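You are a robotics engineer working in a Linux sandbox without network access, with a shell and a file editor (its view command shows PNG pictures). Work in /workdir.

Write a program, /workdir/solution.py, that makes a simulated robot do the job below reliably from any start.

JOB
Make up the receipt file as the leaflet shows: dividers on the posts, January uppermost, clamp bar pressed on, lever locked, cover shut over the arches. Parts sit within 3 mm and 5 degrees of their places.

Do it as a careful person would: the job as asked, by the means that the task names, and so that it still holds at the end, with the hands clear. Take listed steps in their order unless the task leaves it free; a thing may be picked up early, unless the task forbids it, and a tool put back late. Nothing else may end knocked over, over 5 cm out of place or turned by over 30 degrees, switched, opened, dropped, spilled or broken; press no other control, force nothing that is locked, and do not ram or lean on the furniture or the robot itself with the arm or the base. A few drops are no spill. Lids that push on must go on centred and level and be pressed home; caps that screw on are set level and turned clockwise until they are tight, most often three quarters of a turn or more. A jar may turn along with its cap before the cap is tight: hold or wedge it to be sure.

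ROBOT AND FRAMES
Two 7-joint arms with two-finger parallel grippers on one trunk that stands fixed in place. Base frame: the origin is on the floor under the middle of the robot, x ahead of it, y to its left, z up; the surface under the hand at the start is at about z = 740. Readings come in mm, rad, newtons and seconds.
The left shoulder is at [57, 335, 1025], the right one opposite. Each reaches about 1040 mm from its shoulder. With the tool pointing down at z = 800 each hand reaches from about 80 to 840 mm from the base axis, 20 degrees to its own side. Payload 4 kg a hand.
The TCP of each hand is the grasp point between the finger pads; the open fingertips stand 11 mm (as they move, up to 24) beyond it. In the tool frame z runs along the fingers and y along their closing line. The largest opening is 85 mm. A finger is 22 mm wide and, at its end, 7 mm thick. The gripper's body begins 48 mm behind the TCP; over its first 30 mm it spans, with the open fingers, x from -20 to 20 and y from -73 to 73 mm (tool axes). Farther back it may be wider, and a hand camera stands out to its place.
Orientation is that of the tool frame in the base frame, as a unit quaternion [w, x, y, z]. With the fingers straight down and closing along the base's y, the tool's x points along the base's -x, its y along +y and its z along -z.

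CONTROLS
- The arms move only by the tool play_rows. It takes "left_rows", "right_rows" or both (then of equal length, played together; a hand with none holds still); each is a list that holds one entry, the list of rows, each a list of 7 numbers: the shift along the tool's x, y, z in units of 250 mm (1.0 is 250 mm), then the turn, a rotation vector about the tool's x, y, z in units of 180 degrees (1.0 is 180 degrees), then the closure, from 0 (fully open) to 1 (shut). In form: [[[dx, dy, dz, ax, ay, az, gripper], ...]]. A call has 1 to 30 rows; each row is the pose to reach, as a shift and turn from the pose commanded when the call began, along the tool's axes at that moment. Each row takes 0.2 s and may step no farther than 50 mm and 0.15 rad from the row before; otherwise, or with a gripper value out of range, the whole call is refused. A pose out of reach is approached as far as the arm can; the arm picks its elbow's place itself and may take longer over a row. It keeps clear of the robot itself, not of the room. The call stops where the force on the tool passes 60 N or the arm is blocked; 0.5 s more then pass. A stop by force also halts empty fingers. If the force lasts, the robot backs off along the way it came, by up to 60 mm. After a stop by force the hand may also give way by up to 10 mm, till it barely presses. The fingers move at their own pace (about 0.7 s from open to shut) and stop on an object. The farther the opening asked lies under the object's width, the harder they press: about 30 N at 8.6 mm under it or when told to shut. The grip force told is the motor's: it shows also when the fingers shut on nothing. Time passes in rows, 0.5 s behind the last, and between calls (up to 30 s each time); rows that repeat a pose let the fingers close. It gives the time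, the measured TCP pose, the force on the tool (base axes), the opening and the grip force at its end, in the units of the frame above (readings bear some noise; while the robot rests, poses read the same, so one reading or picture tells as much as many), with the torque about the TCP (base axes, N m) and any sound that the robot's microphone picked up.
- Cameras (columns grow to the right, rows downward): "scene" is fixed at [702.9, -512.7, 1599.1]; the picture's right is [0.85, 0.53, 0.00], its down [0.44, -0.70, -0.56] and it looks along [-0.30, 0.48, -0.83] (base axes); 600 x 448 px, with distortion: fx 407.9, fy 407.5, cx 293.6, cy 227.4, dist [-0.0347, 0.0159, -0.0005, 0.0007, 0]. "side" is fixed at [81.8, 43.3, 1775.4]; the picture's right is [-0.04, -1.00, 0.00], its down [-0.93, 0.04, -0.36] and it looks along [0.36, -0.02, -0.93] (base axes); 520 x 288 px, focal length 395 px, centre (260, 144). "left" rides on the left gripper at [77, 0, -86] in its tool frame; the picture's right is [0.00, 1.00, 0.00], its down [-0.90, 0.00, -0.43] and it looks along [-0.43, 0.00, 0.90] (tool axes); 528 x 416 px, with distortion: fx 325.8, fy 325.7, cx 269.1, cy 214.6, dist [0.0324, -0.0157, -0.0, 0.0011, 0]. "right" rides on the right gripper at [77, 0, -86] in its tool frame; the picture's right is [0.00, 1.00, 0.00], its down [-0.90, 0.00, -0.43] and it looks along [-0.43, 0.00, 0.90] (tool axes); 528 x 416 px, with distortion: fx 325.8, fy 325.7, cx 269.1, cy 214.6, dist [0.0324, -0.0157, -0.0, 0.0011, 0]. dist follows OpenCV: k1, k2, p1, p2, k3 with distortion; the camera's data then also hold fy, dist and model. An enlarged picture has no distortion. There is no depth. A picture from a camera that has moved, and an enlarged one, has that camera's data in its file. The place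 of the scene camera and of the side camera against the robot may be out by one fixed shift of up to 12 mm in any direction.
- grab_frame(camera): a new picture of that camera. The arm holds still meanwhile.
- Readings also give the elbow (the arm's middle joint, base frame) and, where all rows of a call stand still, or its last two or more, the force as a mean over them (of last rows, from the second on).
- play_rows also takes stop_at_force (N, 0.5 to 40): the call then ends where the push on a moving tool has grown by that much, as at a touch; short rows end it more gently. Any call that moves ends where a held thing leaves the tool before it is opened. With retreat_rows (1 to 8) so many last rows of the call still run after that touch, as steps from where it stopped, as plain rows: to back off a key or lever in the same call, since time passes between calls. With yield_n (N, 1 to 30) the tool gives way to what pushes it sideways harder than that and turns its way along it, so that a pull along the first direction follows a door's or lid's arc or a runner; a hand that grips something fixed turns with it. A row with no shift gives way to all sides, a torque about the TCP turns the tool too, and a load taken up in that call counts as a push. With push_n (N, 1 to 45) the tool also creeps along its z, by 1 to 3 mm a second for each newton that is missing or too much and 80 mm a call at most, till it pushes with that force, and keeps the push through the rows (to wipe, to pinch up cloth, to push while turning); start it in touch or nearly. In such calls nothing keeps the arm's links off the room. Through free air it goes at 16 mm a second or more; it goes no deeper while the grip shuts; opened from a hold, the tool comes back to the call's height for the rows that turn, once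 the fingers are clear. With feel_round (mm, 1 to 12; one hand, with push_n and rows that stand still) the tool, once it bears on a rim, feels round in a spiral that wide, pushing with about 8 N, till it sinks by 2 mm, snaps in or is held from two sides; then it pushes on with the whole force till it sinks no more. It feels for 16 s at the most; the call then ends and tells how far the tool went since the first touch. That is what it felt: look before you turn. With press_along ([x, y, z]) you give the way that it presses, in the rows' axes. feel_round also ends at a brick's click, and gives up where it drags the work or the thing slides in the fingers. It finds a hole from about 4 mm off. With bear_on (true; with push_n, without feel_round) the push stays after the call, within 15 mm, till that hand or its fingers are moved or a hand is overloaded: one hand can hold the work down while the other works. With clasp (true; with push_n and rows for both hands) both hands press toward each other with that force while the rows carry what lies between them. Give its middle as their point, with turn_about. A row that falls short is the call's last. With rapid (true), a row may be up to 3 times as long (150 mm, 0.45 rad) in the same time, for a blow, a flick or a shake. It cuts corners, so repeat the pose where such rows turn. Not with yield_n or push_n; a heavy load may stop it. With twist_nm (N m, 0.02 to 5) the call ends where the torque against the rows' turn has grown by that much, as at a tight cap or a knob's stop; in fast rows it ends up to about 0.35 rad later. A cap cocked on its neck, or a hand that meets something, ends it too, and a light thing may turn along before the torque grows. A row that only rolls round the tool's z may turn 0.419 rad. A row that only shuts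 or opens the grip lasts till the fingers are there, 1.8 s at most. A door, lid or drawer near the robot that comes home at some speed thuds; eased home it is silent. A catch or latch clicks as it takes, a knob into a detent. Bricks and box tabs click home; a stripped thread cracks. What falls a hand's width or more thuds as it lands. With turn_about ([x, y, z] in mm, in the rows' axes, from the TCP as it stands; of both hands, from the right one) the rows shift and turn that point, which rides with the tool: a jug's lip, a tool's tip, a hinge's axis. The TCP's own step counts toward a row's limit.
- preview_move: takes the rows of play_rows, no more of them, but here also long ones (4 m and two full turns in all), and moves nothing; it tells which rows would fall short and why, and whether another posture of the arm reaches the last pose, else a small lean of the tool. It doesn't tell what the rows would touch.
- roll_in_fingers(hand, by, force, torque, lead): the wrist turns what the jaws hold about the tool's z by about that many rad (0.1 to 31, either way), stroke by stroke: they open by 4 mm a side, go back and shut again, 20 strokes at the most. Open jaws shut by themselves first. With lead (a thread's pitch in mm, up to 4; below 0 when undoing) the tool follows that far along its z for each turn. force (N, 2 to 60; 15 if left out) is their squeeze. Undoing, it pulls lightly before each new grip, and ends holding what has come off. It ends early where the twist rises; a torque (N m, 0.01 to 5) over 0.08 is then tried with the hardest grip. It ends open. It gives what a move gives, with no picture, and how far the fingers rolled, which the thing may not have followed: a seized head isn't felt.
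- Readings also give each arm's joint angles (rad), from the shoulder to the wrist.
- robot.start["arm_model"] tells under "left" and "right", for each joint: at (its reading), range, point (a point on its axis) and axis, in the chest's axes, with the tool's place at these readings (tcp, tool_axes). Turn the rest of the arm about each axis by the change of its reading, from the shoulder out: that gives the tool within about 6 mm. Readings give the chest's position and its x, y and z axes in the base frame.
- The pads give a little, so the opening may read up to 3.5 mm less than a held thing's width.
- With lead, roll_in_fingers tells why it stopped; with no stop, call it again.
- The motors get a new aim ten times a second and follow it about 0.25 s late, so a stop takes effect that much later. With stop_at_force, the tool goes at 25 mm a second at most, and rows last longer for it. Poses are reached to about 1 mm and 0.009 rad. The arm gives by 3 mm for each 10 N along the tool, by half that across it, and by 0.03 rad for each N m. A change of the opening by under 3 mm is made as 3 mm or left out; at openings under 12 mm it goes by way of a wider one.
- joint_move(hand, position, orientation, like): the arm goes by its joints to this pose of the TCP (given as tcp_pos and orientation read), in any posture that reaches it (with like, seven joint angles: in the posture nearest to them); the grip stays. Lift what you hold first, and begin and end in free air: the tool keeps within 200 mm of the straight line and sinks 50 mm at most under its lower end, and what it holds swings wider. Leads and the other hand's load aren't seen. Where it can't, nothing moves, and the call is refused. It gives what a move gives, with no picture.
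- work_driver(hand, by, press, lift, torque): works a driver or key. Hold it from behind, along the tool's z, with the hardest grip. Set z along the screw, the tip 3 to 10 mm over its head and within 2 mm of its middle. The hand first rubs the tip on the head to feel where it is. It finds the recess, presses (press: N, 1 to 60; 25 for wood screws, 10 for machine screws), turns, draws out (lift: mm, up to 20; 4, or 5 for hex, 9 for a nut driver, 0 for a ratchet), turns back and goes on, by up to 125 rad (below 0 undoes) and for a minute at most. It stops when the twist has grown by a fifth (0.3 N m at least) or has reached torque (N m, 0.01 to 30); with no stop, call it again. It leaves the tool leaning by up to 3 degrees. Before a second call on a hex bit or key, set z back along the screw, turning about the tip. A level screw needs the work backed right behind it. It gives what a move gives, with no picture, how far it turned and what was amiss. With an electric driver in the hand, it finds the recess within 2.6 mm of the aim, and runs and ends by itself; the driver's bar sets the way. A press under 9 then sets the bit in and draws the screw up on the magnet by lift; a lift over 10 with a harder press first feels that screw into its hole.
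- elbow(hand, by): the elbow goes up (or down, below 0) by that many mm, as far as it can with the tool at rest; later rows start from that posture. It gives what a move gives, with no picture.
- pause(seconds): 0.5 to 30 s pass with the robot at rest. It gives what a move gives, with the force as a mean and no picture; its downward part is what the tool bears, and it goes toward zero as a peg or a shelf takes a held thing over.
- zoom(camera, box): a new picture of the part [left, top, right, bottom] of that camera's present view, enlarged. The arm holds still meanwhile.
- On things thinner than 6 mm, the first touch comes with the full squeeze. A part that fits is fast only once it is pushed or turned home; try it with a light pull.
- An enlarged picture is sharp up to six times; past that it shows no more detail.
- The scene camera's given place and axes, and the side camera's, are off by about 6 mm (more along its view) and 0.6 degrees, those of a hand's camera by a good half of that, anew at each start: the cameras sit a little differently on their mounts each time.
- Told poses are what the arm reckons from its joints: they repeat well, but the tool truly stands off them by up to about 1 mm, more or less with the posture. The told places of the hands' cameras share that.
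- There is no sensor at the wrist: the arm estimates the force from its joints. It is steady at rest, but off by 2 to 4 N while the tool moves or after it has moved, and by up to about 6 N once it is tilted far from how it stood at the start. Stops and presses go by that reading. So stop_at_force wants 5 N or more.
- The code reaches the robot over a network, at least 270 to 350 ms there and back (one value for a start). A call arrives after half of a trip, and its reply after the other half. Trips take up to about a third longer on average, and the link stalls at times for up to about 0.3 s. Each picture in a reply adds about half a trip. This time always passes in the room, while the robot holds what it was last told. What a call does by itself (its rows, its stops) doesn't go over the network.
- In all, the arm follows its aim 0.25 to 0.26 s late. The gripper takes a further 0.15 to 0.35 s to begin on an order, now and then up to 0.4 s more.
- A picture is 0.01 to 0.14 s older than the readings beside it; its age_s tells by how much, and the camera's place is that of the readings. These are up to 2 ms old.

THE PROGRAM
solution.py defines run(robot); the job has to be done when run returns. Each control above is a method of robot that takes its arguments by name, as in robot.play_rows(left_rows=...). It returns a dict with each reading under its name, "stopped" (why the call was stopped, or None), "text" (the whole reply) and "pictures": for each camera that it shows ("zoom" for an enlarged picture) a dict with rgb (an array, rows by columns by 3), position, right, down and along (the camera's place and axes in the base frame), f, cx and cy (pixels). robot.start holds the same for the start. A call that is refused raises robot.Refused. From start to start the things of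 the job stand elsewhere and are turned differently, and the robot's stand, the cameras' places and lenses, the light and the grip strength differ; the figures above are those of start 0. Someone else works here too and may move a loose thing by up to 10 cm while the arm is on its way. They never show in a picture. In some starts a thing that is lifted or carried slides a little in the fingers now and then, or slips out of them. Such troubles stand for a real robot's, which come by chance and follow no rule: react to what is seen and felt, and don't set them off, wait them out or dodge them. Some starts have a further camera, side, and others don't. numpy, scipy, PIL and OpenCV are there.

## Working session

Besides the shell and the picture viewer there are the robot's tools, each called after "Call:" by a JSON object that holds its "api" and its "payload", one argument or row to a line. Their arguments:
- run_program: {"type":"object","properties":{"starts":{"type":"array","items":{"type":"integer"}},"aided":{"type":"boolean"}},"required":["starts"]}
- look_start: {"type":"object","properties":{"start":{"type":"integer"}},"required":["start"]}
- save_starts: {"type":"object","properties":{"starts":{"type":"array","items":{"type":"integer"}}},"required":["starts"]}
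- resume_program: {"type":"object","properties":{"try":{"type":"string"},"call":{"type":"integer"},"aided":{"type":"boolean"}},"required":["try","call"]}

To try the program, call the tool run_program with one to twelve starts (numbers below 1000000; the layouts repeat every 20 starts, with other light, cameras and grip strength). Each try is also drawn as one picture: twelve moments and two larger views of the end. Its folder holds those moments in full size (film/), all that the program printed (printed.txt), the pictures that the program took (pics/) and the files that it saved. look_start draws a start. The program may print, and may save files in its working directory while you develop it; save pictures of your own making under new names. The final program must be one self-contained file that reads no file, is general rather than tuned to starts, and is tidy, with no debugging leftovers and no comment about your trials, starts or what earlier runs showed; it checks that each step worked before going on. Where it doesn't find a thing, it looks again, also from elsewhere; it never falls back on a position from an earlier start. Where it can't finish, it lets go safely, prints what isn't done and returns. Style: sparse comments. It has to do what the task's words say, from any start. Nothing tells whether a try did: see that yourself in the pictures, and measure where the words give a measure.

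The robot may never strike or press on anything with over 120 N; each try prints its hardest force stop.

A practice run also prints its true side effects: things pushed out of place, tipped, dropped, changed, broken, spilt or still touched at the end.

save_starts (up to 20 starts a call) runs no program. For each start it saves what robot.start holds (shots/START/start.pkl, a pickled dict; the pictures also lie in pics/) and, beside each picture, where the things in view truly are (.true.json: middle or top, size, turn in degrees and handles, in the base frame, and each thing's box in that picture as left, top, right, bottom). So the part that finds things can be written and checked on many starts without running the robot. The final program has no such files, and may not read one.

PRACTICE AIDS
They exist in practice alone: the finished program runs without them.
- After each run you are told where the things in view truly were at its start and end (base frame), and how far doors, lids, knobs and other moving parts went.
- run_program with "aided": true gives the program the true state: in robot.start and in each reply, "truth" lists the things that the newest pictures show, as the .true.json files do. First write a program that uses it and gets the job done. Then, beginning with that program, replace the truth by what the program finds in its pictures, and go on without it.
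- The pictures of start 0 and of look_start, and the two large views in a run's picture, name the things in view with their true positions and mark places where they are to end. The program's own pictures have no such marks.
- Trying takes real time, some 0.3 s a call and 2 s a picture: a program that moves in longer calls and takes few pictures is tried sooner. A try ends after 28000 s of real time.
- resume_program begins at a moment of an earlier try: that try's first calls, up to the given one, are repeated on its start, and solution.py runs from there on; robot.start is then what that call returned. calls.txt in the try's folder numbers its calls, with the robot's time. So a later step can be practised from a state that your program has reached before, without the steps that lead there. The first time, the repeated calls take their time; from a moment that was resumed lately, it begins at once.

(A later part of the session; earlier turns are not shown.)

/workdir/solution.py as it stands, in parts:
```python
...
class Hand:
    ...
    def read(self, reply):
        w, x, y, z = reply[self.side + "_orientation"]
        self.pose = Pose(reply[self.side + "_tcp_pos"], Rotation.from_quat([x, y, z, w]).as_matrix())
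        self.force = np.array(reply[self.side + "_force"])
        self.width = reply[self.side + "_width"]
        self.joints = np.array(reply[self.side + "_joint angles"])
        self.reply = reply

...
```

View /workdir/tmp/mbar.png

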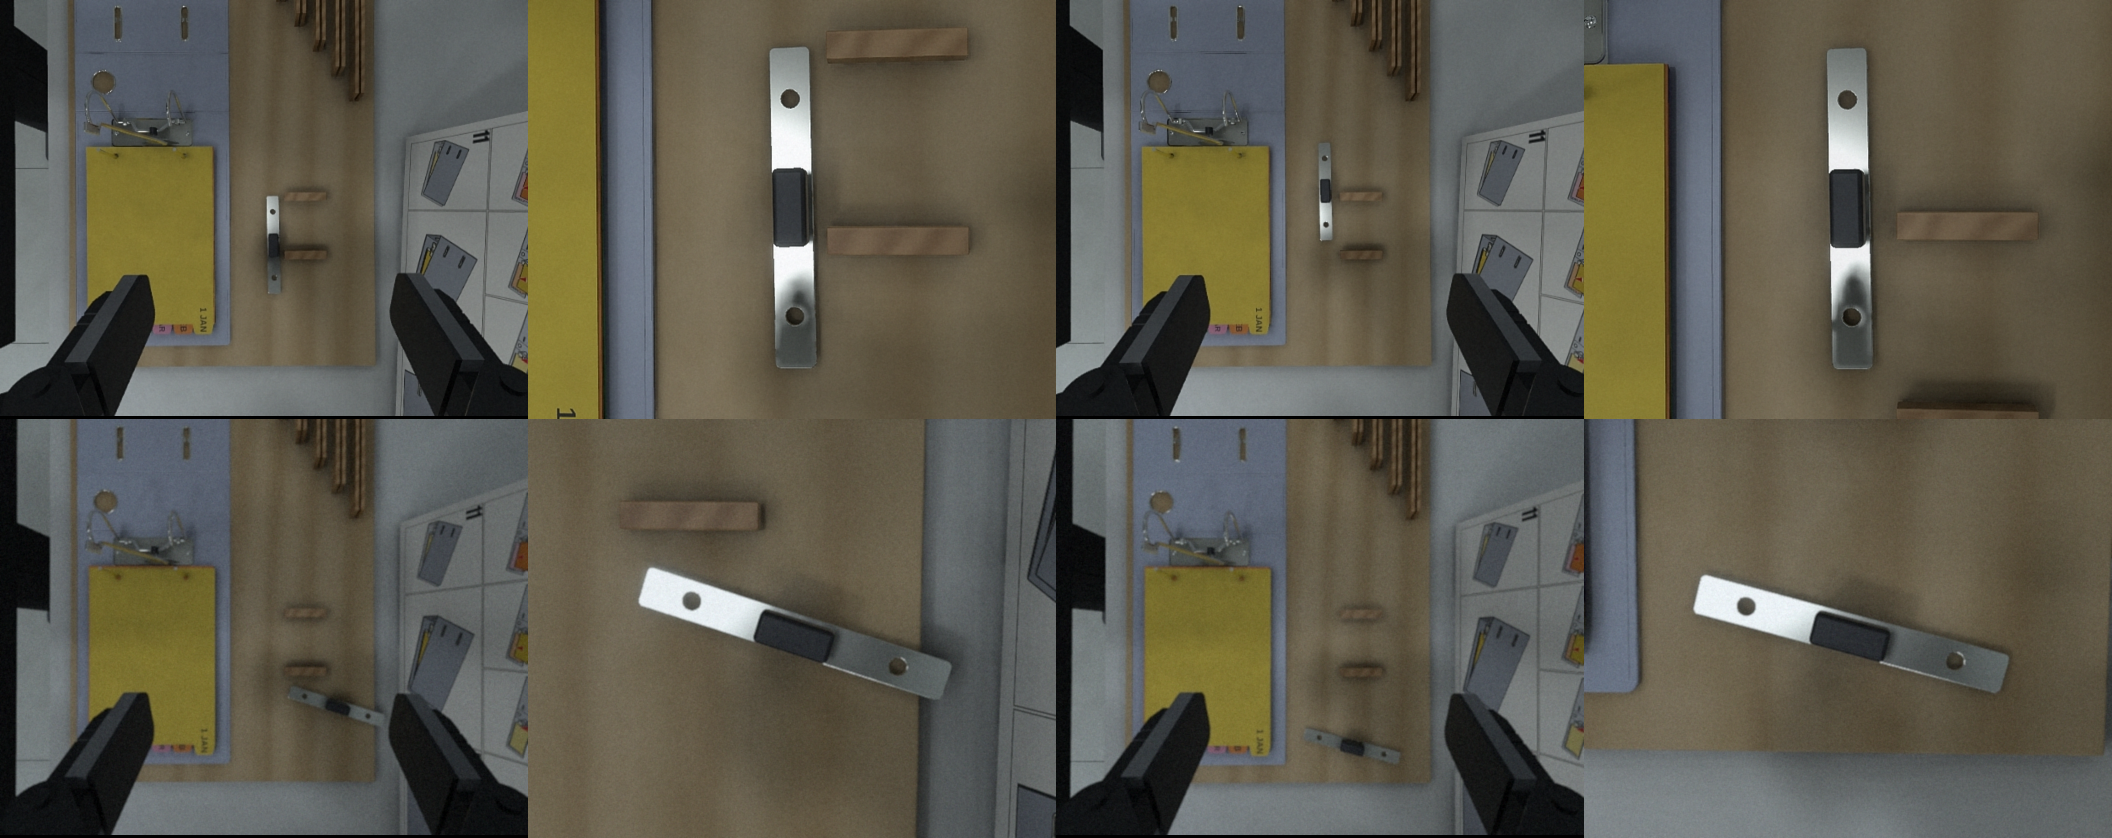

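Call:
{"api": "run_program", "payload": {
  "starts": [115,116,117,118,119,120,121,122,123,124],
  "aided": false
}}

```text
start 115: the program ran to its end; ended at 459 s after 234 calls; force stops 0; side effects: none; picture: runs/056_start115/film.png
truly, at the start (base frame, mm): purple divider middle [535.0, 130.0, 822.0], turned -90.0 degrees; blue divider middle [601.0, 40.0, 822.0], turned -90.0 degrees; green divider middle [557.0, 100.0, 822.0], turned -90.0 degrees; pink divider middle [623.0, 10.0, 822.0], turned -90.0 degrees; orange divider middle [513.0, 160.0, 822.0], turned -90.0 degrees; yellow divider middle [579.0, 70.0, 822.0], turned -90.0 degrees; clamp bar middle [474.0, 58.0, 759.0], turned -14.0 degrees; receipt file lever middle [383.0, -106.0, 812.0], turned to 68.0 degrees (shut 0.0, open 68.0); receipt file arches middle [382.0, -77.0, 787.0], turned to 24.0 degrees (shut 0.0, open 25.0); receipt file front board middle [382.0, 148.0, 749.0], turned to -0.0 degrees (shut 101.0, open 0.0); receipt file spine middle [386.0, -30.0, 749.0], turned to 0.0 degrees (shut 90.0, open 0.0); filing board middle [465.0, -30.0, 758.0], turned -90.0 degrees; receipt file middle [382.0, -207.0, 774.0], turned -90.0 degrees; receipt file leaflet middle [774.0, -280.0, 873.0], turned -91.0 degrees
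truly, at the end (base frame, mm): purple divider middle [384.0, -223.0, 752.0], turned -90.0 degrees; blue divider middle [384.0, -223.0, 753.0], turned -90.0 degrees; green divider middle [382.0, -221.0, 754.0], turned -90.0 degrees; pink divider middle [382.0, -221.0, 755.0], turned -90.0 degrees; orange divider middle [383.0, -221.0, 756.0], turned -90.0 degrees; yellow divider middle [382.0, -221.0, 757.0], turned -90.0 degrees; clamp bar middle [382.0, -122.0, 768.0], turned -90.0 degrees; receipt file arches middle [382.0, -91.0, 785.0], turned to 0.0 degrees (shut 0.0, open 25.0); receipt file spine middle [386.0, -68.0, 784.0], turned to 93.3 degrees (shut 90.0, open 0.0); receipt file lever middle [352.0, -106.0, 766.0], turned to -0.0 degrees (shut 0.0, open 68.0); receipt file front board middle [383.0, -209.0, 787.0], turned to 99.8 degrees (shut 101.0, open 0.0); receipt file middle [383.0, -207.0, 774.0], turned -90.0 degrees; filing board middle [465.0, -30.0, 758.0], turned -90.0 degrees
truly, parts that move: receipt file lever turns from 0 (shut) to 68 (open) degrees: 68 at the start, -0 to 68 on the way, -0 at the end; receipt file arches turns from 0 (shut) to 25 (open) degrees: 24 at the start, -0 to 24 on the way, 0 at the end; receipt file front board turns from 101 (shut) to 0 (open) degrees: -0 at the start, -0 to 99.8 on the way, 99.8 at the end; receipt file spine turns from 90 (shut) to 0 (open) degrees: 0 at the start, 0 to 93.3 on the way, 93.3 at the end; receipt file lower eyelet spring slides from 0 (shut) to 2 (open) mm: -0 at the start, -0 to 0.1 on the way, 0.1 at the end; receipt file upper eyelet spring slides from 0 (shut) to 2 (open) mm: 0 at the start, 0 to 0 on the way, 0 at the end
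The file is made up and shut.

start 116: the program ran to its end; ended at 448 s after 237 calls; force stops 0; side effects: none; picture: runs/056_start116/film.png
truly, at the start (base frame, mm): purple divider middle [585.0, 180.0, 822.0], turned -90.0 degrees; blue divider middle [651.0, 90.0, 822.0], turned -90.0 degrees; green divider middle [607.0, 150.0, 822.0], turned -90.0 degrees; pink divider middle [673.0, 60.0, 822.0], turned -90.0 degrees; orange divider middle [563.0, 210.0, 822.0], turned -90.0 degrees; yellow divider middle [629.0, 120.0, 822.0], turned -90.0 degrees; clamp bar middle [626.0, -81.0, 763.0], turned 4.0 degrees; receipt file lever middle [433.0, -56.0, 812.0], turned to 68.0 degrees (shut 0.0, open 68.0); receipt file arches middle [432.0, -27.0, 787.0], turned to 24.0 degrees (shut 0.0, open 25.0); receipt file middle [432.0, -157.0, 774.0], turned -90.0 degrees; receipt file front board middle [432.0, 198.0, 749.0], turned to -0.0 degrees (shut 101.0, open 0.0); receipt file spine middle [436.0, 20.0, 749.0], turned to 0.0 degrees (shut 90.0, open 0.0); filing board middle [515.0, 20.0, 758.0], turned -90.0 degrees; receipt file upper eyelet spring middle [434.0, 95.0, 750.0], slid to 0.0 (shut 0.0, open 2.0); receipt file lower eyelet spring middle [430.0, 95.0, 750.0], slid to -0.0 (shut 0.0, open 2.0); receipt file leaflet middle [820.0, -237.0, 873.0], turned -91.0 degrees
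truly, at the end (base frame, mm): purple divider middle [435.0, -173.0, 752.0], turned -90.0 degrees; blue divider middle [435.0, -173.0, 753.0], turned -90.0 degrees; green divider middle [433.0, -170.0, 754.0], turned -89.0 degrees; pink divider middle [434.0, -170.0, 755.0], turned -89.0 degrees; orange divider middle [434.0, -170.0, 756.0], turned -89.0 degrees; yellow divider middle [433.0, -171.0, 757.0], turned -89.0 degrees; clamp bar middle [433.0, -71.0, 768.0], turned -90.0 degrees; receipt file arches middle [433.0, -40.0, 785.0], turned to -0.0 degrees (shut 0.0, open 25.0); receipt file spine middle [436.0, -17.0, 784.0], turned to 93.0 degrees (shut 90.0, open 0.0); receipt file lever middle [402.0, -56.0, 766.0], turned to -0.0 degrees (shut 0.0, open 68.0); receipt file front board middle [434.0, -158.0, 787.0], turned to 100.1 degrees (shut 101.0, open 0.0); receipt file middle [434.0, -157.0, 774.0], turned -90.0 degrees; filing board middle [515.0, 20.0, 758.0], turned -90.0 degrees
truly, parts that move: receipt file lever turns from 0 (shut) to 68 (open) degrees: 68 at the start, -0 to 68 on the way, -0 at the end; receipt file arches turns from 0 (shut) to 25 (open) degrees: 24 at the start, -0 to 24 on the way, -0 at the end; receipt file front board turns from 101 (shut) to 0 (open) degrees: -0 at the start, -0 to 100.1 on the way, 100.1 at the end; receipt file spine turns from 90 (shut) to 0 (open) degrees: 0 at the start, 0 to 93 on the way, 93 at the end; receipt file upper eyelet spring slides from 0 (shut) to 2 (open) mm: 0 at the start, 0 to 0 on the way, 0 at the end; receipt file lower eyelet spring slides from 0 (shut) to 2 (open) mm: -0 at the start, -0 to 0.1 on the way, 0 at the end
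The file is made up and shut.

start 117: the program ran to its end; ended at 438 s after 222 calls; force stops 0; side effects: none; picture: runs/056_start117/film.png
truly, at the start (base frame, mm): purple divider middle [585.0, 130.0, 822.0], turned -90.0 degrees; blue divider middle [651.0, 40.0, 822.0], turned -90.0 degrees; green divider middle [607.0, 100.0, 822.0], turned -90.0 degrees; pink divider middle [673.0, 10.0, 822.0], turned -90.0 degrees; orange divider middle [563.0, 160.0, 822.0], turned -90.0 degrees; yellow divider middle [629.0, 70.0, 822.0], turned -90.0 degrees; clamp bar middle [648.0, -213.0, 756.0], turned -82.0 degrees; receipt file lever middle [433.0, -106.0, 812.0], turned to 68.0 degrees (shut 0.0, open 68.0); receipt file arches middle [432.0, -77.0, 787.0], turned to 24.0 degrees (shut 0.0, open 25.0); receipt file middle [432.0, -207.0, 774.0], turned -90.0 degrees; filing board middle [515.0, -30.0, 758.0], turned -90.0 degrees; receipt file spine middle [436.0, -30.0, 749.0], turned to 0.0 degrees (shut 90.0, open 0.0); receipt file front board middle [432.0, 148.0, 749.0], turned to -0.0 degrees (shut 101.0, open 0.0); receipt file lower eyelet spring middle [430.0, 44.0, 750.0], slid to -0.0 (shut 0.0, open 2.0); receipt file upper eyelet spring middle [434.0, 44.0, 750.0], slid to 0.0 (shut 0.0, open 2.0); receipt file leaflet middle [825.0, -270.0, 873.0], turned -90.0 degrees
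truly, at the end (base frame, mm): purple divider middle [434.0, -224.0, 752.0], turned -90.0 degrees; blue divider middle [433.0, -221.0, 753.0], turned -90.0 degrees; green divider middle [433.0, -221.0, 754.0], turned -90.0 degrees; pink divider middle [433.0, -221.0, 755.0], turned -90.0 degrees; orange divider middle [434.0, -221.0, 756.0], turned -89.0 degrees; yellow divider middle [433.0, -222.0, 757.0], turned -90.0 degrees; clamp bar middle [433.0, -122.0, 768.0], turned -89.0 degrees; receipt file arches middle [433.0, -91.0, 785.0], turned to -0.0 degrees (shut 0.0, open 25.0); receipt file spine middle [436.0, -68.0, 784.0], turned to 93.2 degrees (shut 90.0, open 0.0); receipt file lever middle [402.0, -107.0, 766.0], turned to -0.0 degrees (shut 0.0, open 68.0); receipt file front board middle [434.0, -209.0, 787.0], turned to 99.9 degrees (shut 101.0, open 0.0); receipt file middle [434.0, -208.0, 774.0], turned -90.0 degrees; filing board middle [515.0, -30.0, 758.0], turned -90.0 degrees
truly, parts that move: receipt file lever turns from 0 (shut) to 68 (open) degrees: 68 at the start, -0 to 68 on the way, -0 at the end; receipt file arches turns from 0 (shut) to 25 (open) degrees: 24 at the start, -0 to 24 on the way, -0 at the end; receipt file spine turns from 90 (shut) to 0 (open) degrees: 0 at the start, 0 to 93.2 on the way, 93.2 at the end; receipt file front board turns from 101 (shut) to 0 (open) degrees: -0 at the start, -0 to 99.9 on the way, 99.9 at the end; receipt file lower eyelet spring slides from 0 (shut) to 2 (open) mm: -0 at the start, -0 to -0 on the way, -0 at the end; receipt file upper eyelet spring slides from 0 (shut) to 2 (open) mm: 0 at the start, 0 to 0 on the way, 0 at the end
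The file is made up and shut.

start 118: the program ran to its end; ended at 424 s after 219 calls; force stops 0; side effects: none; picture: runs/056_start118/film.png
truly, at the start (base frame, mm): purple divider middle [535.0, 180.0, 822.0], turned -90.0 degrees; blue divider middle [601.0, 90.0, 822.0], turned -90.0 degrees; green divider middle [557.0, 150.0, 822.0], turned -90.0 degrees; pink divider middle [623.0, 60.0, 822.0], turned -90.0 degrees; orange divider middle [513.0, 210.0, 822.0], turned -90.0 degrees; yellow divider middle [579.0, 120.0, 822.0], turned -90.0 degrees; clamp bar middle [552.0, -197.0, 764.0], turned -120.0 degrees; receipt file lever middle [383.0, -56.0, 812.0], turned to 68.0 degrees (shut 0.0, open 68.0); receipt file front board middle [382.0, 198.0, 749.0], turned to -0.0 degrees (shut 101.0, open 0.0); receipt file arches middle [382.0, -27.0, 787.0], turned to 24.0 degrees (shut 0.0, open 25.0); receipt file middle [382.0, -157.0, 774.0], turned -90.0 degrees; filing board middle [465.0, 20.0, 758.0], turned -90.0 degrees; receipt file spine middle [386.0, 20.0, 749.0], turned to 0.0 degrees (shut 90.0, open 0.0); receipt file leaflet middle [775.0, -255.0, 873.0], turned -90.0 degrees
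truly, at the end (base frame, mm): purple divider middle [381.0, -171.0, 752.0], turned -90.0 degrees; blue divider middle [382.0, -171.0, 753.0], turned -90.0 degrees; green divider middle [381.0, -171.0, 754.0], turned -90.0 degrees; pink divider middle [381.0, -171.0, 755.0], turned -90.0 degrees; orange divider middle [381.0, -171.0, 756.0], turned -90.0 degrees; yellow divider middle [381.0, -171.0, 757.0], turned -90.0 degrees; clamp bar middle [382.0, -72.0, 768.0], turned 90.0 degrees; receipt file arches middle [382.0, -41.0, 785.0], turned to -0.0 degrees (shut 0.0, open 25.0); receipt file spine middle [386.0, -17.0, 785.0], turned to 92.5 degrees (shut 90.0, open 0.0); receipt file lever middle [352.0, -56.0, 766.0], turned to -0.0 degrees (shut 0.0, open 68.0); receipt file front board middle [382.0, -158.0, 787.0], turned to 100.7 degrees (shut 101.0, open 0.0); receipt file middle [382.0, -157.0, 774.0], turned -90.0 degrees; filing board middle [465.0, 20.0, 758.0], turned -90.0 degrees
truly, parts that move: receipt file lever turns from 0 (shut) to 68 (open) degrees: 68 at the start, -0 to 68 on the way, -0 at the end; receipt file front board turns from 101 (shut) to 0 (open) degrees: -0 at the start, -0 to 100.7 on the way, 100.7 at the end; receipt file arches turns from 0 (shut) to 25 (open) degrees: 24 at the start, -0 to 24 on the way, -0 at the end; receipt file spine turns from 90 (shut) to 0 (open) degrees: 0 at the start, 0 to 92.5 on the way, 92.5 at the end; receipt file lower eyelet spring slides from 0 (shut) to 2 (open) mm: -0 at the start, -0 to -0 on the way, -0 at the end; receipt file upper eyelet spring slides from 0 (shut) to 2 (open) mm: 0 at the start, 0 to 0 on the way, 0 at the end
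The file is made up and shut.

start 119: the program ran to its end; ended at 451 s after 237 calls; force stops 0; side effects: none; picture: runs/056_start119/film.png
truly, at the start (base frame, mm): purple divider middle [485.0, 180.0, 822.0], turned -90.0 degrees; blue divider middle [551.0, 90.0, 822.0], turned -90.0 degrees; green divider middle [507.0, 150.0, 822.0], turned -90.0 degrees; pink divider middle [573.0, 60.0, 822.0], turned -90.0 degrees; orange divider middle [463.0, 210.0, 822.0], turned -90.0 degrees; yellow divider middle [529.0, 120.0, 822.0], turned -90.0 degrees; clamp bar middle [517.0, -203.0, 764.0], turned 35.0 degrees; receipt file lever middle [333.0, -56.0, 812.0], turned to 68.0 degrees (shut 0.0, open 68.0); receipt file arches middle [332.0, -27.0, 787.0], turned to 24.0 degrees (shut 0.0, open 25.0); receipt file middle [332.0, -157.0, 774.0], turned -90.0 degrees; receipt file front board middle [332.0, 198.0, 749.0], turned to -0.0 degrees (shut 101.0, open 0.0); filing board middle [415.0, 20.0, 758.0], turned -90.0 degrees; receipt file spine middle [336.0, 20.0, 749.0], turned to 0.0 degrees (shut 90.0, open 0.0); receipt file leaflet middle [720.0, -233.0, 873.0], turned -88.0 degrees
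truly, at the end (base frame, mm): purple divider middle [332.0, -170.0, 752.0], turned -89.0 degrees; blue divider middle [332.0, -170.0, 753.0], turned -89.0 degrees; green divider middle [333.0, -170.0, 754.0], turned -89.0 degrees; pink divider middle [333.0, -171.0, 755.0], turned -89.0 degrees; orange divider middle [334.0, -173.0, 756.0], turned -90.0 degrees; yellow divider middle [332.0, -170.0, 757.0], turned -90.0 degrees; clamp bar middle [332.0, -72.0, 768.0], turned -89.0 degrees; receipt file arches middle [332.0, -41.0, 785.0], turned to -0.0 degrees (shut 0.0, open 25.0); receipt file spine middle [335.0, -18.0, 784.0], turned to 93.0 degrees (shut 90.0, open 0.0); receipt file lever middle [301.0, -56.0, 766.0], turned to -0.0 degrees (shut 0.0, open 68.0); receipt file front board middle [333.0, -158.0, 787.0], turned to 100.1 degrees (shut 101.0, open 0.0); receipt file middle [333.0, -157.0, 774.0], turned -90.0 degrees; filing board middle [415.0, 20.0, 758.0], turned -90.0 degrees
truly, parts that move: receipt file lever turns from 0 (shut) to 68 (open) degrees: 68 at the start, -0 to 68 on the way, -0 at the end; receipt file arches turns from 0 (shut) to 25 (open) degrees: 24 at the start, -0 to 24 on the way, -0 at the end; receipt file front board turns from 101 (shut) to 0 (open) degrees: -0 at the start, -0 to 100.1 on the way, 100.1 at the end; receipt file spine turns from 90 (shut) to 0 (open) degrees: 0 at the start, 0 to 93 on the way, 93 at the end; receipt file lower eyelet spring slides from 0 (shut) to 2 (open) mm: -0 at the start, -0 to -0 on the way, -0 at the end; receipt file upper eyelet spring slides from 0 (shut) to 2 (open) mm: 0 at the start, 0 to 0 on the way, 0 at the end
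The file is made up and shut.

start 120: the program ran to its end; ended at 418 s after 211 calls; force stops 0; side effects: none; picture: runs/056_start120/film.png
truly, at the start (base frame, mm): purple divider middle [535.0, 230.0, 822.0], turned -90.0 degrees; blue divider middle [601.0, 140.0, 822.0], turned -90.0 degrees; green divider middle [557.0, 200.0, 822.0], turned -90.0 degrees; pink divider middle [623.0, 110.0, 822.0], turned -90.0 degrees; orange divider middle [513.0, 260.0, 822.0], turned -90.0 degrees; yellow divider middle [579.0, 170.0, 822.0], turned -90.0 degrees; clamp bar middle [513.0, -116.0, 756.0], turned 168.0 degrees; receipt file lever middle [383.0, -6.0, 812.0], turned to 68.0 degrees (shut 0.0, open 68.0); receipt file arches middle [382.0, 23.0, 787.0], turned to 24.0 degrees (shut 0.0, open 25.0); receipt file middle [382.0, -107.0, 774.0], turned -90.0 degrees; receipt file front board middle [382.0, 248.0, 749.0], turned to -0.0 degrees (shut 101.0, open 0.0); receipt file spine middle [386.0, 70.0, 749.0], turned to 0.0 degrees (shut 90.0, open 0.0); filing board middle [465.0, 70.0, 758.0], turned -90.0 degrees; receipt file upper eyelet spring middle [384.0, 144.0, 750.0], slid to 0.0 (shut 0.0, open 2.0); receipt file lower eyelet spring middle [380.0, 144.0, 750.0], slid to -0.0 (shut 0.0, open 2.0); receipt file leaflet middle [787.0, -186.0, 873.0], turned -89.0 degrees
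truly, at the end (base frame, mm): purple divider middle [382.0, -120.0, 752.0], turned -90.0 degrees; blue divider middle [382.0, -120.0, 753.0], turned -90.0 degrees; green divider middle [382.0, -120.0, 754.0], turned -90.0 degrees; pink divider middle [382.0, -120.0, 755.0], turned -90.0 degrees; orange divider middle [382.0, -120.0, 756.0], turned -90.0 degrees; yellow divider middle [382.0, -120.0, 757.0], turned -90.0 degrees; clamp bar middle [383.0, -22.0, 768.0], turned 90.0 degrees; receipt file arches middle [383.0, 9.0, 785.0], turned to -0.0 degrees (shut 0.0, open 25.0); receipt file spine middle [386.0, 34.0, 785.0], turned to 91.0 degrees (shut 90.0, open 0.0); receipt file lever middle [352.0, -6.0, 766.0], turned to -0.0 degrees (shut 0.0, open 68.0); receipt file front board middle [383.0, -106.0, 788.0], turned to 102.1 degrees (shut 101.0, open 0.0); receipt file middle [383.0, -107.0, 774.0], turned -90.0 degrees; filing board middle [465.0, 70.0, 758.0], turned -90.0 degrees
truly, parts that move: receipt file lever turns from 0 (shut) to 68 (open) degrees: 68 at the start, -0 to 68 on the way, -0 at the end; receipt file arches turns from 0 (shut) to 25 (open) degrees: 24 at the start, -0 to 24 on the way, -0 at the end; receipt file front board turns from 101 (shut) to 0 (open) degrees: -0 at the start, -0 to 102.1 on the way, 102.1 at the end; receipt file spine turns from 90 (shut) to 0 (open) degrees: 0 at the start, 0 to 91 on the way, 91 at the end; receipt file upper eyelet spring slides from 0 (shut) to 2 (open) mm: 0 at the start, 0 to 0 on the way, 0 at the end; receipt file lower eyelet spring slides from 0 (shut) to 2 (open) mm: -0 at the start, -0 to -0 on the way, -0 at the end
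The file is made up and shut.

start 121: the program ran to its end; ended at 431 s after 214 calls; force stops 0; side effects: none; picture: runs/056_start121/film.png
truly, at the start (base frame, mm): purple divider middle [535.0, 180.0, 822.0], turned -90.0 degrees; blue divider middle [601.0, 90.0, 822.0], turned -90.0 degrees; green divider middle [557.0, 150.0, 822.0], turned -90.0 degrees; pink divider middle [623.0, 60.0, 822.0], turned -90.0 degrees; orange divider middle [513.0, 210.0, 822.0], turned -90.0 degrees; yellow divider middle [579.0, 120.0, 822.0], turned -90.0 degrees; clamp bar middle [583.0, -220.0, 756.0], turned -36.0 degrees; receipt file lever middle [383.0, -56.0, 812.0], turned to 68.0 degrees (shut 0.0, open 68.0); receipt file arches middle [382.0, -27.0, 787.0], turned to 24.0 degrees (shut 0.0, open 25.0); receipt file middle [382.0, -157.0, 774.0], turned -90.0 degrees; filing board middle [465.0, 20.0, 758.0], turned -90.0 degrees; receipt file front board middle [382.0, 198.0, 749.0], turned to -0.0 degrees (shut 101.0, open 0.0); receipt file spine middle [386.0, 20.0, 749.0], turned to 0.0 degrees (shut 90.0, open 0.0); receipt file leaflet middle [771.0, -261.0, 873.0], turned -92.0 degrees; receipt file upper eyelet spring middle [384.0, 95.0, 750.0], slid to 0.0 (shut 0.0, open 2.0); receipt file lower eyelet spring middle [380.0, 95.0, 750.0], slid to -0.0 (shut 0.0, open 2.0)
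truly, at the end (base frame, mm): purple divider middle [383.0, -173.0, 752.0], turned -90.0 degrees; blue divider middle [382.0, -170.0, 753.0], turned -90.0 degrees; green divider middle [382.0, -170.0, 754.0], turned -90.0 degrees; pink divider middle [382.0, -170.0, 755.0], turned -90.0 degrees; orange divider middle [382.0, -170.0, 756.0], turned -90.0 degrees; yellow divider middle [382.0, -170.0, 757.0], turned -90.0 degrees; clamp bar middle [382.0, -72.0, 768.0], turned -90.0 degrees; receipt file arches middle [382.0, -41.0, 785.0], turned to -0.0 degrees (shut 0.0, open 25.0); receipt file spine middle [386.0, -17.0, 785.0], turned to 91.8 degrees (shut 90.0, open 0.0); receipt file lever middle [352.0, -56.0, 766.0], turned to -0.0 degrees (shut 0.0, open 68.0); receipt file front board middle [382.0, -157.0, 787.0], turned to 101.3 degrees (shut 101.0, open 0.0); receipt file middle [382.0, -157.0, 774.0], turned -90.0 degrees; filing board middle [465.0, 20.0, 758.0], turned -90.0 degrees
truly, parts that move: receipt file lever turns from 0 (shut) to 68 (open) degrees: 68 at the start, -0 to 68 on the way, -0 at the end; receipt file arches turns from 0 (shut) to 25 (open) degrees: 24 at the start, -0 to 24 on the way, -0 at the end; receipt file front board turns from 101 (shut) to 0 (open) degrees: -0 at the start, -0 to 101.3 on the way, 101.3 at the end; receipt file spine turns from 90 (shut) to 0 (open) degrees: 0 at the start, 0 to 91.8 on the way, 91.8 at the end; receipt file upper eyelet spring slides from 0 (shut) to 2 (open) mm: 0 at the start, 0 to 0 on the way, 0 at the end; receipt file lower eyelet spring slides from 0 (shut) to 2 (open) mm: -0 at the start, -0 to -0 on the way, -0 at the end
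The file is made up and shut.

start 122: the program ran to its end; ended at 495 s after 254 calls; force stops 0; side effects: none; picture: runs/056_start122/film.png
truly, at the start (base frame, mm): purple divider middle [485.0, 130.0, 822.0], turned -90.0 degrees; blue divider middle [551.0, 40.0, 822.0], turned -90.0 degrees; green divider middle [507.0, 100.0, 822.0], turned -90.0 degrees; pink divider middle [573.0, 10.0, 822.0], turned -90.0 degrees; orange divider middle [463.0, 160.0, 822.0], turned -90.0 degrees; yellow divider middle [529.0, 70.0, 822.0], turned -90.0 degrees; clamp bar middle [544.0, -187.0, 756.0], turned -62.0 degrees; receipt file leaflet middle [736.0, -285.0, 873.0], turned -90.0 degrees; receipt file lever middle [333.0, -106.0, 812.0], turned to 68.0 degrees (shut 0.0, open 68.0); receipt file middle [332.0, -207.0, 774.0], turned -90.0 degrees; receipt file front board middle [332.0, 148.0, 749.0], turned to -0.0 degrees (shut 101.0, open 0.0); receipt file arches middle [332.0, -77.0, 787.0], turned to 24.0 degrees (shut 0.0, open 25.0); filing board middle [415.0, -30.0, 758.0], turned -90.0 degrees; receipt file spine middle [336.0, -30.0, 749.0], turned to 0.0 degrees (shut 90.0, open 0.0)
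truly, at the end (base frame, mm): purple divider middle [330.0, -221.0, 752.0], turned -90.0 degrees; blue divider middle [330.0, -221.0, 753.0], turned -90.0 degrees; green divider middle [331.0, -221.0, 754.0], turned -90.0 degrees; pink divider middle [331.0, -221.0, 755.0], turned -90.0 degrees; orange divider middle [331.0, -221.0, 756.0], turned -90.0 degrees; yellow divider middle [331.0, -221.0, 757.0], turned -90.0 degrees; clamp bar middle [331.0, -122.0, 768.0], turned -90.0 degrees; receipt file arches middle [331.0, -91.0, 785.0], turned to -0.0 degrees (shut 0.0, open 25.0); receipt file spine middle [335.0, -68.0, 784.0], turned to 92.9 degrees (shut 90.0, open 0.0); receipt file lever middle [301.0, -107.0, 766.0], turned to -0.0 degrees (shut 0.0, open 68.0); receipt file front board middle [331.0, -209.0, 787.0], turned to 100.3 degrees (shut 101.0, open 0.0); receipt file middle [331.0, -208.0, 774.0], turned -90.0 degrees; filing board middle [415.0, -30.0, 758.0], turned -90.0 degrees
truly, parts that move: receipt file lever turns from 0 (shut) to 68 (open) degrees: 68 at the start, -0 to 68 on the way, -0 at the end; receipt file front board turns from 101 (shut) to 0 (open) degrees: -0 at the start, -0 to 100.3 on the way, 100.3 at the end; receipt file arches turns from 0 (shut) to 25 (open) degrees: 24 at the start, -0 to 24 on the way, -0 at the end; receipt file spine turns from 90 (shut) to 0 (open) degrees: 0 at the start, 0 to 92.9 on the way, 92.9 at the end; receipt file lower eyelet spring slides from 0 (shut) to 2 (open) mm: -0 at the start, -0 to -0 on the way, -0 at the end
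The file is made up and shut.

start 123: the program ran to its end; ended at 441 s after 221 calls; force stops 0; side effects: none; picture: runs/056_start123/film.png
truly, at the start (base frame, mm): purple divider middle [535.0, 180.0, 822.0], turned -90.0 degrees; blue divider middle [601.0, 90.0, 822.0], turned -90.0 degrees; green divider middle [557.0, 150.0, 822.0], turned -90.0 degrees; pink divider middle [623.0, 60.0, 822.0], turned -90.0 degrees; orange divider middle [513.0, 210.0, 822.0], turned -90.0 degrees; yellow divider middle [579.0, 120.0, 822.0], turned -90.0 degrees; clamp bar middle [559.0, -193.0, 765.0], turned 143.0 degrees; receipt file lever middle [383.0, -56.0, 812.0], turned to 68.0 degrees (shut 0.0, open 68.0); receipt file middle [382.0, -157.0, 774.0], turned -90.0 degrees; receipt file arches middle [382.0, -27.0, 787.0], turned to 24.0 degrees (shut 0.0, open 25.0); receipt file leaflet middle [779.0, -244.0, 873.0], turned -92.0 degrees; receipt file front board middle [382.0, 198.0, 749.0], turned to -0.0 degrees (shut 101.0, open 0.0); filing board middle [465.0, 20.0, 758.0], turned -90.0 degrees; receipt file spine middle [386.0, 20.0, 749.0], turned to 0.0 degrees (shut 90.0, open 0.0)
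truly, at the end (base frame, mm): purple divider middle [382.0, -172.0, 752.0], turned -90.0 degrees; blue divider middle [382.0, -171.0, 753.0], turned -90.0 degrees; green divider middle [382.0, -171.0, 754.0], turned -90.0 degrees; pink divider middle [383.0, -174.0, 755.0], turned -90.0 degrees; orange divider middle [383.0, -173.0, 756.0], turned -90.0 degrees; yellow divider middle [382.0, -171.0, 757.0], turned -90.0 degrees; clamp bar middle [383.0, -72.0, 768.0], turned 90.0 degrees; receipt file arches middle [382.0, -41.0, 785.0], turned to -0.0 degrees (shut 0.0, open 25.0); receipt file spine middle [386.0, -17.0, 785.0], turned to 91.7 degrees (shut 90.0, open 0.0); receipt file lever middle [352.0, -57.0, 766.0], turned to -0.0 degrees (shut 0.0, open 68.0); receipt file front board middle [383.0, -158.0, 787.0], turned to 101.4 degrees (shut 101.0, open 0.0); receipt file middle [383.0, -158.0, 774.0], turned -90.0 degrees; filing board middle [465.0, 20.0, 758.0], turned -90.0 degrees
truly, parts that move: receipt file lever turns from 0 (shut) to 68 (open) degrees: 68 at the start, -0 to 68 on the way, -0 at the end; receipt file arches turns from 0 (shut) to 25 (open) degrees: 24 at the start, -0 to 24 on the way, -0 at the end; receipt file front board turns from 101 (shut) to 0 (open) degrees: -0 at the start, -0 to 101.4 on the way, 101.4 at the end; receipt file spine turns from 90 (shut) to 0 (open) degrees: 0 at the start, 0 to 91.7 on the way, 91.7 at the end; receipt file upper eyelet spring slides from 0 (shut) to 2 (open) mm: 0 at the start, 0 to 0 on the way, 0 at the end; receipt file lower eyelet spring slides from 0 (shut) to 2 (open) mm: -0 at the start, -0 to -0 on the way, -0 at the end
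The file is made up and shut.

start 124: the program ran to its end; ended at 403 s after 202 calls; force stops 0; side effects: none; picture: runs/056_start124/film.png
truly, at the start (base frame, mm): purple divider middle [585.0, 180.0, 822.0], turned -90.0 degrees; blue divider middle [651.0, 90.0, 822.0], turned -90.0 degrees; green divider middle [607.0, 150.0, 822.0], turned -90.0 degrees; pink divider middle [673.0, 60.0, 822.0], turned -90.0 degrees; orange divider middle [563.0, 210.0, 822.0], turned -90.0 degrees; yellow divider middle [629.0, 120.0, 822.0], turned -90.0 degrees; clamp bar middle [600.0, -224.0, 755.0], turned 110.0 degrees; receipt file lever middle [433.0, -56.0, 812.0], turned to 68.0 degrees (shut 0.0, open 68.0); receipt file front board middle [432.0, 198.0, 749.0], turned to -0.0 degrees (shut 101.0, open 0.0); receipt file arches middle [432.0, -27.0, 787.0], turned to 24.0 degrees (shut 0.0, open 25.0); receipt file middle [432.0, -157.0, 774.0], turned -90.0 degrees; receipt file upper eyelet spring middle [434.0, 94.0, 750.0], slid to 0.0 (shut 0.0, open 2.0); receipt file lower eyelet spring middle [430.0, 94.0, 750.0], slid to -0.0 (shut 0.0, open 2.0); receipt file spine middle [436.0, 20.0, 749.0], turned to 0.0 degrees (shut 90.0, open 0.0); filing board middle [515.0, 20.0, 758.0], turned -90.0 degrees; receipt file leaflet middle [823.0, -222.0, 873.0], turned -91.0 degrees
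truly, at the end (base frame, mm): purple divider middle [434.0, -172.0, 752.0], turned -90.0 degrees; blue divider middle [432.0, -170.0, 753.0], turned -90.0 degrees; green divider middle [432.0, -170.0, 754.0], turned -90.0 degrees; pink divider middle [433.0, -170.0, 755.0], turned -90.0 degrees; orange divider middle [433.0, -170.0, 756.0], turned -90.0 degrees; yellow divider middle [434.0, -170.0, 757.0], turned -90.0 degrees; clamp bar middle [433.0, -71.0, 768.0], turned 90.0 degrees; receipt file arches middle [433.0, -40.0, 785.0], turned to -0.0 degrees (shut 0.0, open 25.0); receipt file spine middle [436.0, -17.0, 785.0], turned to 92.5 degrees (shut 90.0, open 0.0); receipt file lever middle [402.0, -56.0, 766.0], turned to -0.0 degrees (shut 0.0, open 68.0); receipt file front board middle [433.0, -158.0, 787.0], turned to 100.6 degrees (shut 101.0, open 0.0); receipt file middle [433.0, -157.0, 774.0], turned -90.0 degrees; filing board middle [515.0, 20.0, 758.0], turned -90.0 degrees
truly, parts that move: receipt file lever turns from 0 (shut) to 68 (open) degrees: 68 at the start, -0 to 68 on the way, -0 at the end; receipt file front board turns from 101 (shut) to 0 (open) degrees: -0 at the start, -0 to 100.6 on the way, 100.6 at the end; receipt file arches turns from 0 (shut) to 25 (open) degrees: 24 at the start, -0 to 24 on the way, -0 at the end; receipt file upper eyelet spring slides from 0 (shut) to 2 (open) mm: 0 at the start, 0 to 0 on the way, 0 at the end; receipt file lower eyelet spring slides from 0 (shut) to 2 (open) mm: -0 at the start, -0 to -0 on the way, -0 at the end; receipt file spine turns from 90 (shut) to 0 (open) degrees: 0 at the start, 0 to 92.5 on the way, 92.5 at the end
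The file is made up and shut.
```

```bash
cd /workdir && for s in 115 116 117 118 119 120 121 122 123 124; do echo -n "$s: "; ls runs/056_start$s/pics/*.png | xargs -n1 basename | sed 's/^[0-9]*_//; s/.png//; s/left/L/; s/right/R/; s/zoom/z/; s/scene//; s/side//' | tr -d '\n'; echo; done; cmp solution.py runs/056_start124/solution.py && echo same; cat runs/056_start122/pics/$(ls runs/056_start122/pics | grep right.json | sed -n 5p) | head -c 900
```

```text
115: LRRLLRRzLzLzLzRzLzLzLzLzRzLzLzLzRzRRRRzLzLzLzRzLzLzLzRzLzLzLzRRzRzLzLzzLLL
116: LRRLLRRzLzLzLzRzLzLzLzRzLzLzLzLzRzLzLzLzRzLzLzLzRzLzLzLzRRzRzLzLzzLLL
117: LRRLLRRzLzLzLzRzLzLzLzRzLzLzLzRzLzLzLzRzLzLzLzRzLzLzLzLzRRzRzLzLzzLLL
118: LRRLLRRzLzLzLzRzLzLzLzRzLzLzLzLzLzRzLzLzLzRzLzLzLzRzLzLzLzRRzRzLzLzzLLL
119: LRRLLRRzLzLzLzRzRRRRzLzLzLzLzRzLzLzLzRzLzLzLzRzLzLzLzRzLzLzLzRRzRzLzLzzLLL
120: LRRLLRRzLzLzLzRzLzLzLzRzLzLzLzRzLzLzLzRzLzLzLzRzLzLzLzRRzRzLzLzzLLL
121: LRRLLRRzLzLzLzRzLzLzLzRzLzLzLzRzLzLzLzRzLzLzLzRzLzLzLzRRzRzLzLzzLLL
122: LRLRRLLRRzRRRRzLzLzLzRzLzLzLzRzLzLzLzRzLzLzLzRzRRRRzLzLzLzRzLzLzLzRRzRzLzLzzLLL
123: LRRLLRRzLzLzLzRzLzLzLzRzLzLzLzRzLzLzLzRzLzLzLzRzLzLzLzLzRRzRzLzLzzLLL
124: LRRLLRRzLzLzLzRzLzLzLzRzLzLzLzRzLzLzLzRzLzLzLzRzLzLzLzRRzRzLzLzzLLL
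same
{"position": [483.3, -57.5, 1060.7], "right": [1.0, -0.0011, 0.0022], "down": [0.0007, -0.7152, -0.6989], "along": [0.0024, 0.6989, -0.7152], "f": 325.8, "cx": 269.1, "cy": 214.6, "fy": 325.7, "dist": [0.0324, -0.0157, -0.0, 0.0011, 0], "model": "radial", "age_s": 0.118}
```

View /workdir/runs/056_start122/film.png

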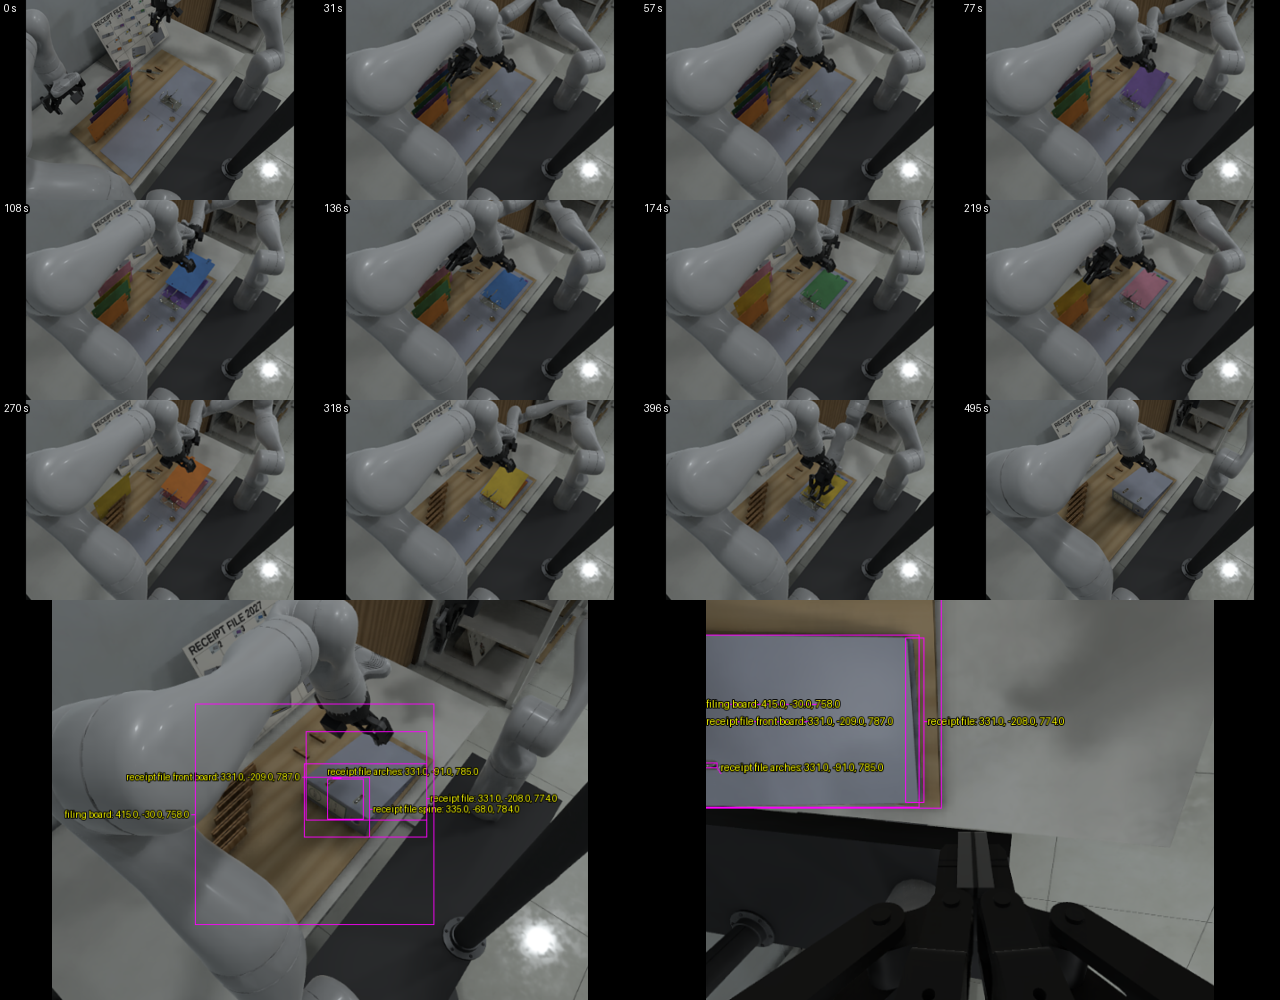

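```bash
cd /workdir && python - <<'E'
import re
for run in ['055_start108','056_start115','056_start119','056_start122','056_start120']:
    L=[l.split() for l in open(f'runs/{run}/calls.txt')]
    t=[float(l[1]) for l in L]; k=[l[3] for l in L]
    for i in range(len(L)):
        if k[i]=='zoom':
            j=i+1
            while j<len(L) and k[j]=='play_rows': j+=1
            if j+4<len(L) and k[j:j+5]==['grab_frame','play_rows','grab_frame','play_rows','grab_frame'] and j-i>6 and t[i]<330:
                print(run, 'calls',i+2,'..',j, [round(t[m]-t[m-1],1) for m in range(i+1,j)])
    if run.endswith('120'):
        i=k.index('zoom'); print('normal', [(k[m][:4],round(t[m]-t[m-1],1)) for m in range(i+1,i+9)])
E
```

```text
055_start108 calls 107 .. 118 [1.7, 1.3, 1.3, 1.2, 2.9, 1.9, 1.6, 1.6, 1.5, 1.8, 1.3, 2.5]
056_start115 calls 82 .. 89 [1.8, 2.8, 1.9, 1.5, 1.5, 1.6, 1.3, 2.6]
056_start119 calls 34 .. 44 [1.7, 1.3, 1.2, 1.3, 2.8, 1.8, 1.5, 1.4, 1.6, 1.3, 2.6]
056_start122 calls 16 .. 23 [1.7, 2.8, 2.1, 1.4, 1.5, 1.9, 1.4, 2.9]
056_start122 calls 122 .. 130 [1.8, 1.3, 3.0, 1.9, 1.6, 1.5, 1.9, 1.3, 3.2]
normal [('play', 1.6), ('play', 1.2), ('play', 1.3), ('play', 2.8), ('play', 1.8), ('play', 1.6), ('play', 6.0), ('grab', 0.3)]
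```

```bash
cd /workdir && python - <<'E'
import ast,re
s=open('solution.py').read(); t=ast.parse(s)
names=set()
for n in ast.walk(t):
    if isinstance(n,(ast.FunctionDef,ast.ClassDef)): names.add(n.name)
for n in t.body:
    if isinstance(n,ast.Assign):
        names|={x.id for tg in n.targets for x in ast.walk(tg) if isinstance(x,ast.Name)}
    if isinstance(n,(ast.Import,ast.ImportFrom)): names|={a.asname or a.name for a in n.names}
print('unused:',[n for n in sorted(names) if len(re.findall(r'\b'+n+r'\b',s))<2 and not n.startswith('__') and n!='run'])
E
grep -n "#" solution.py | grep -v -- "-----" | cut -c1-150; md5sum solution.py runs/055_start105/solution.py runs/056_start124/solution.py
```

```text
unused: []
29:# June first, so that January lies uppermost; hues in degrees
659:        # only the plate's uppermost face shows grey: the others mirror what the bar lies on
878:        # the usual corner where the leaflet leaves room for the camera, else a place farther in
909:        # an end that is propped up on the posts is left alone
979:            # the slight turn makes up for the drag of the finger that lays it down
1004:            # on the near side the arm reaches down only with the tool leaning
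1043:                # close to the lever only the leaning grip has room
1181:            # past its dead point the lever snaps down by itself, and the finger then finds it lying flat
66cf1ed4555bdb06afeefcf6944c5299  solution.py
66cf1ed4555bdb06afeefcf6944c5299  runs/055_start105/solution.py
66cf1ed4555bdb06afeefcf6944c5299  runs/056_start124/solution.py
```

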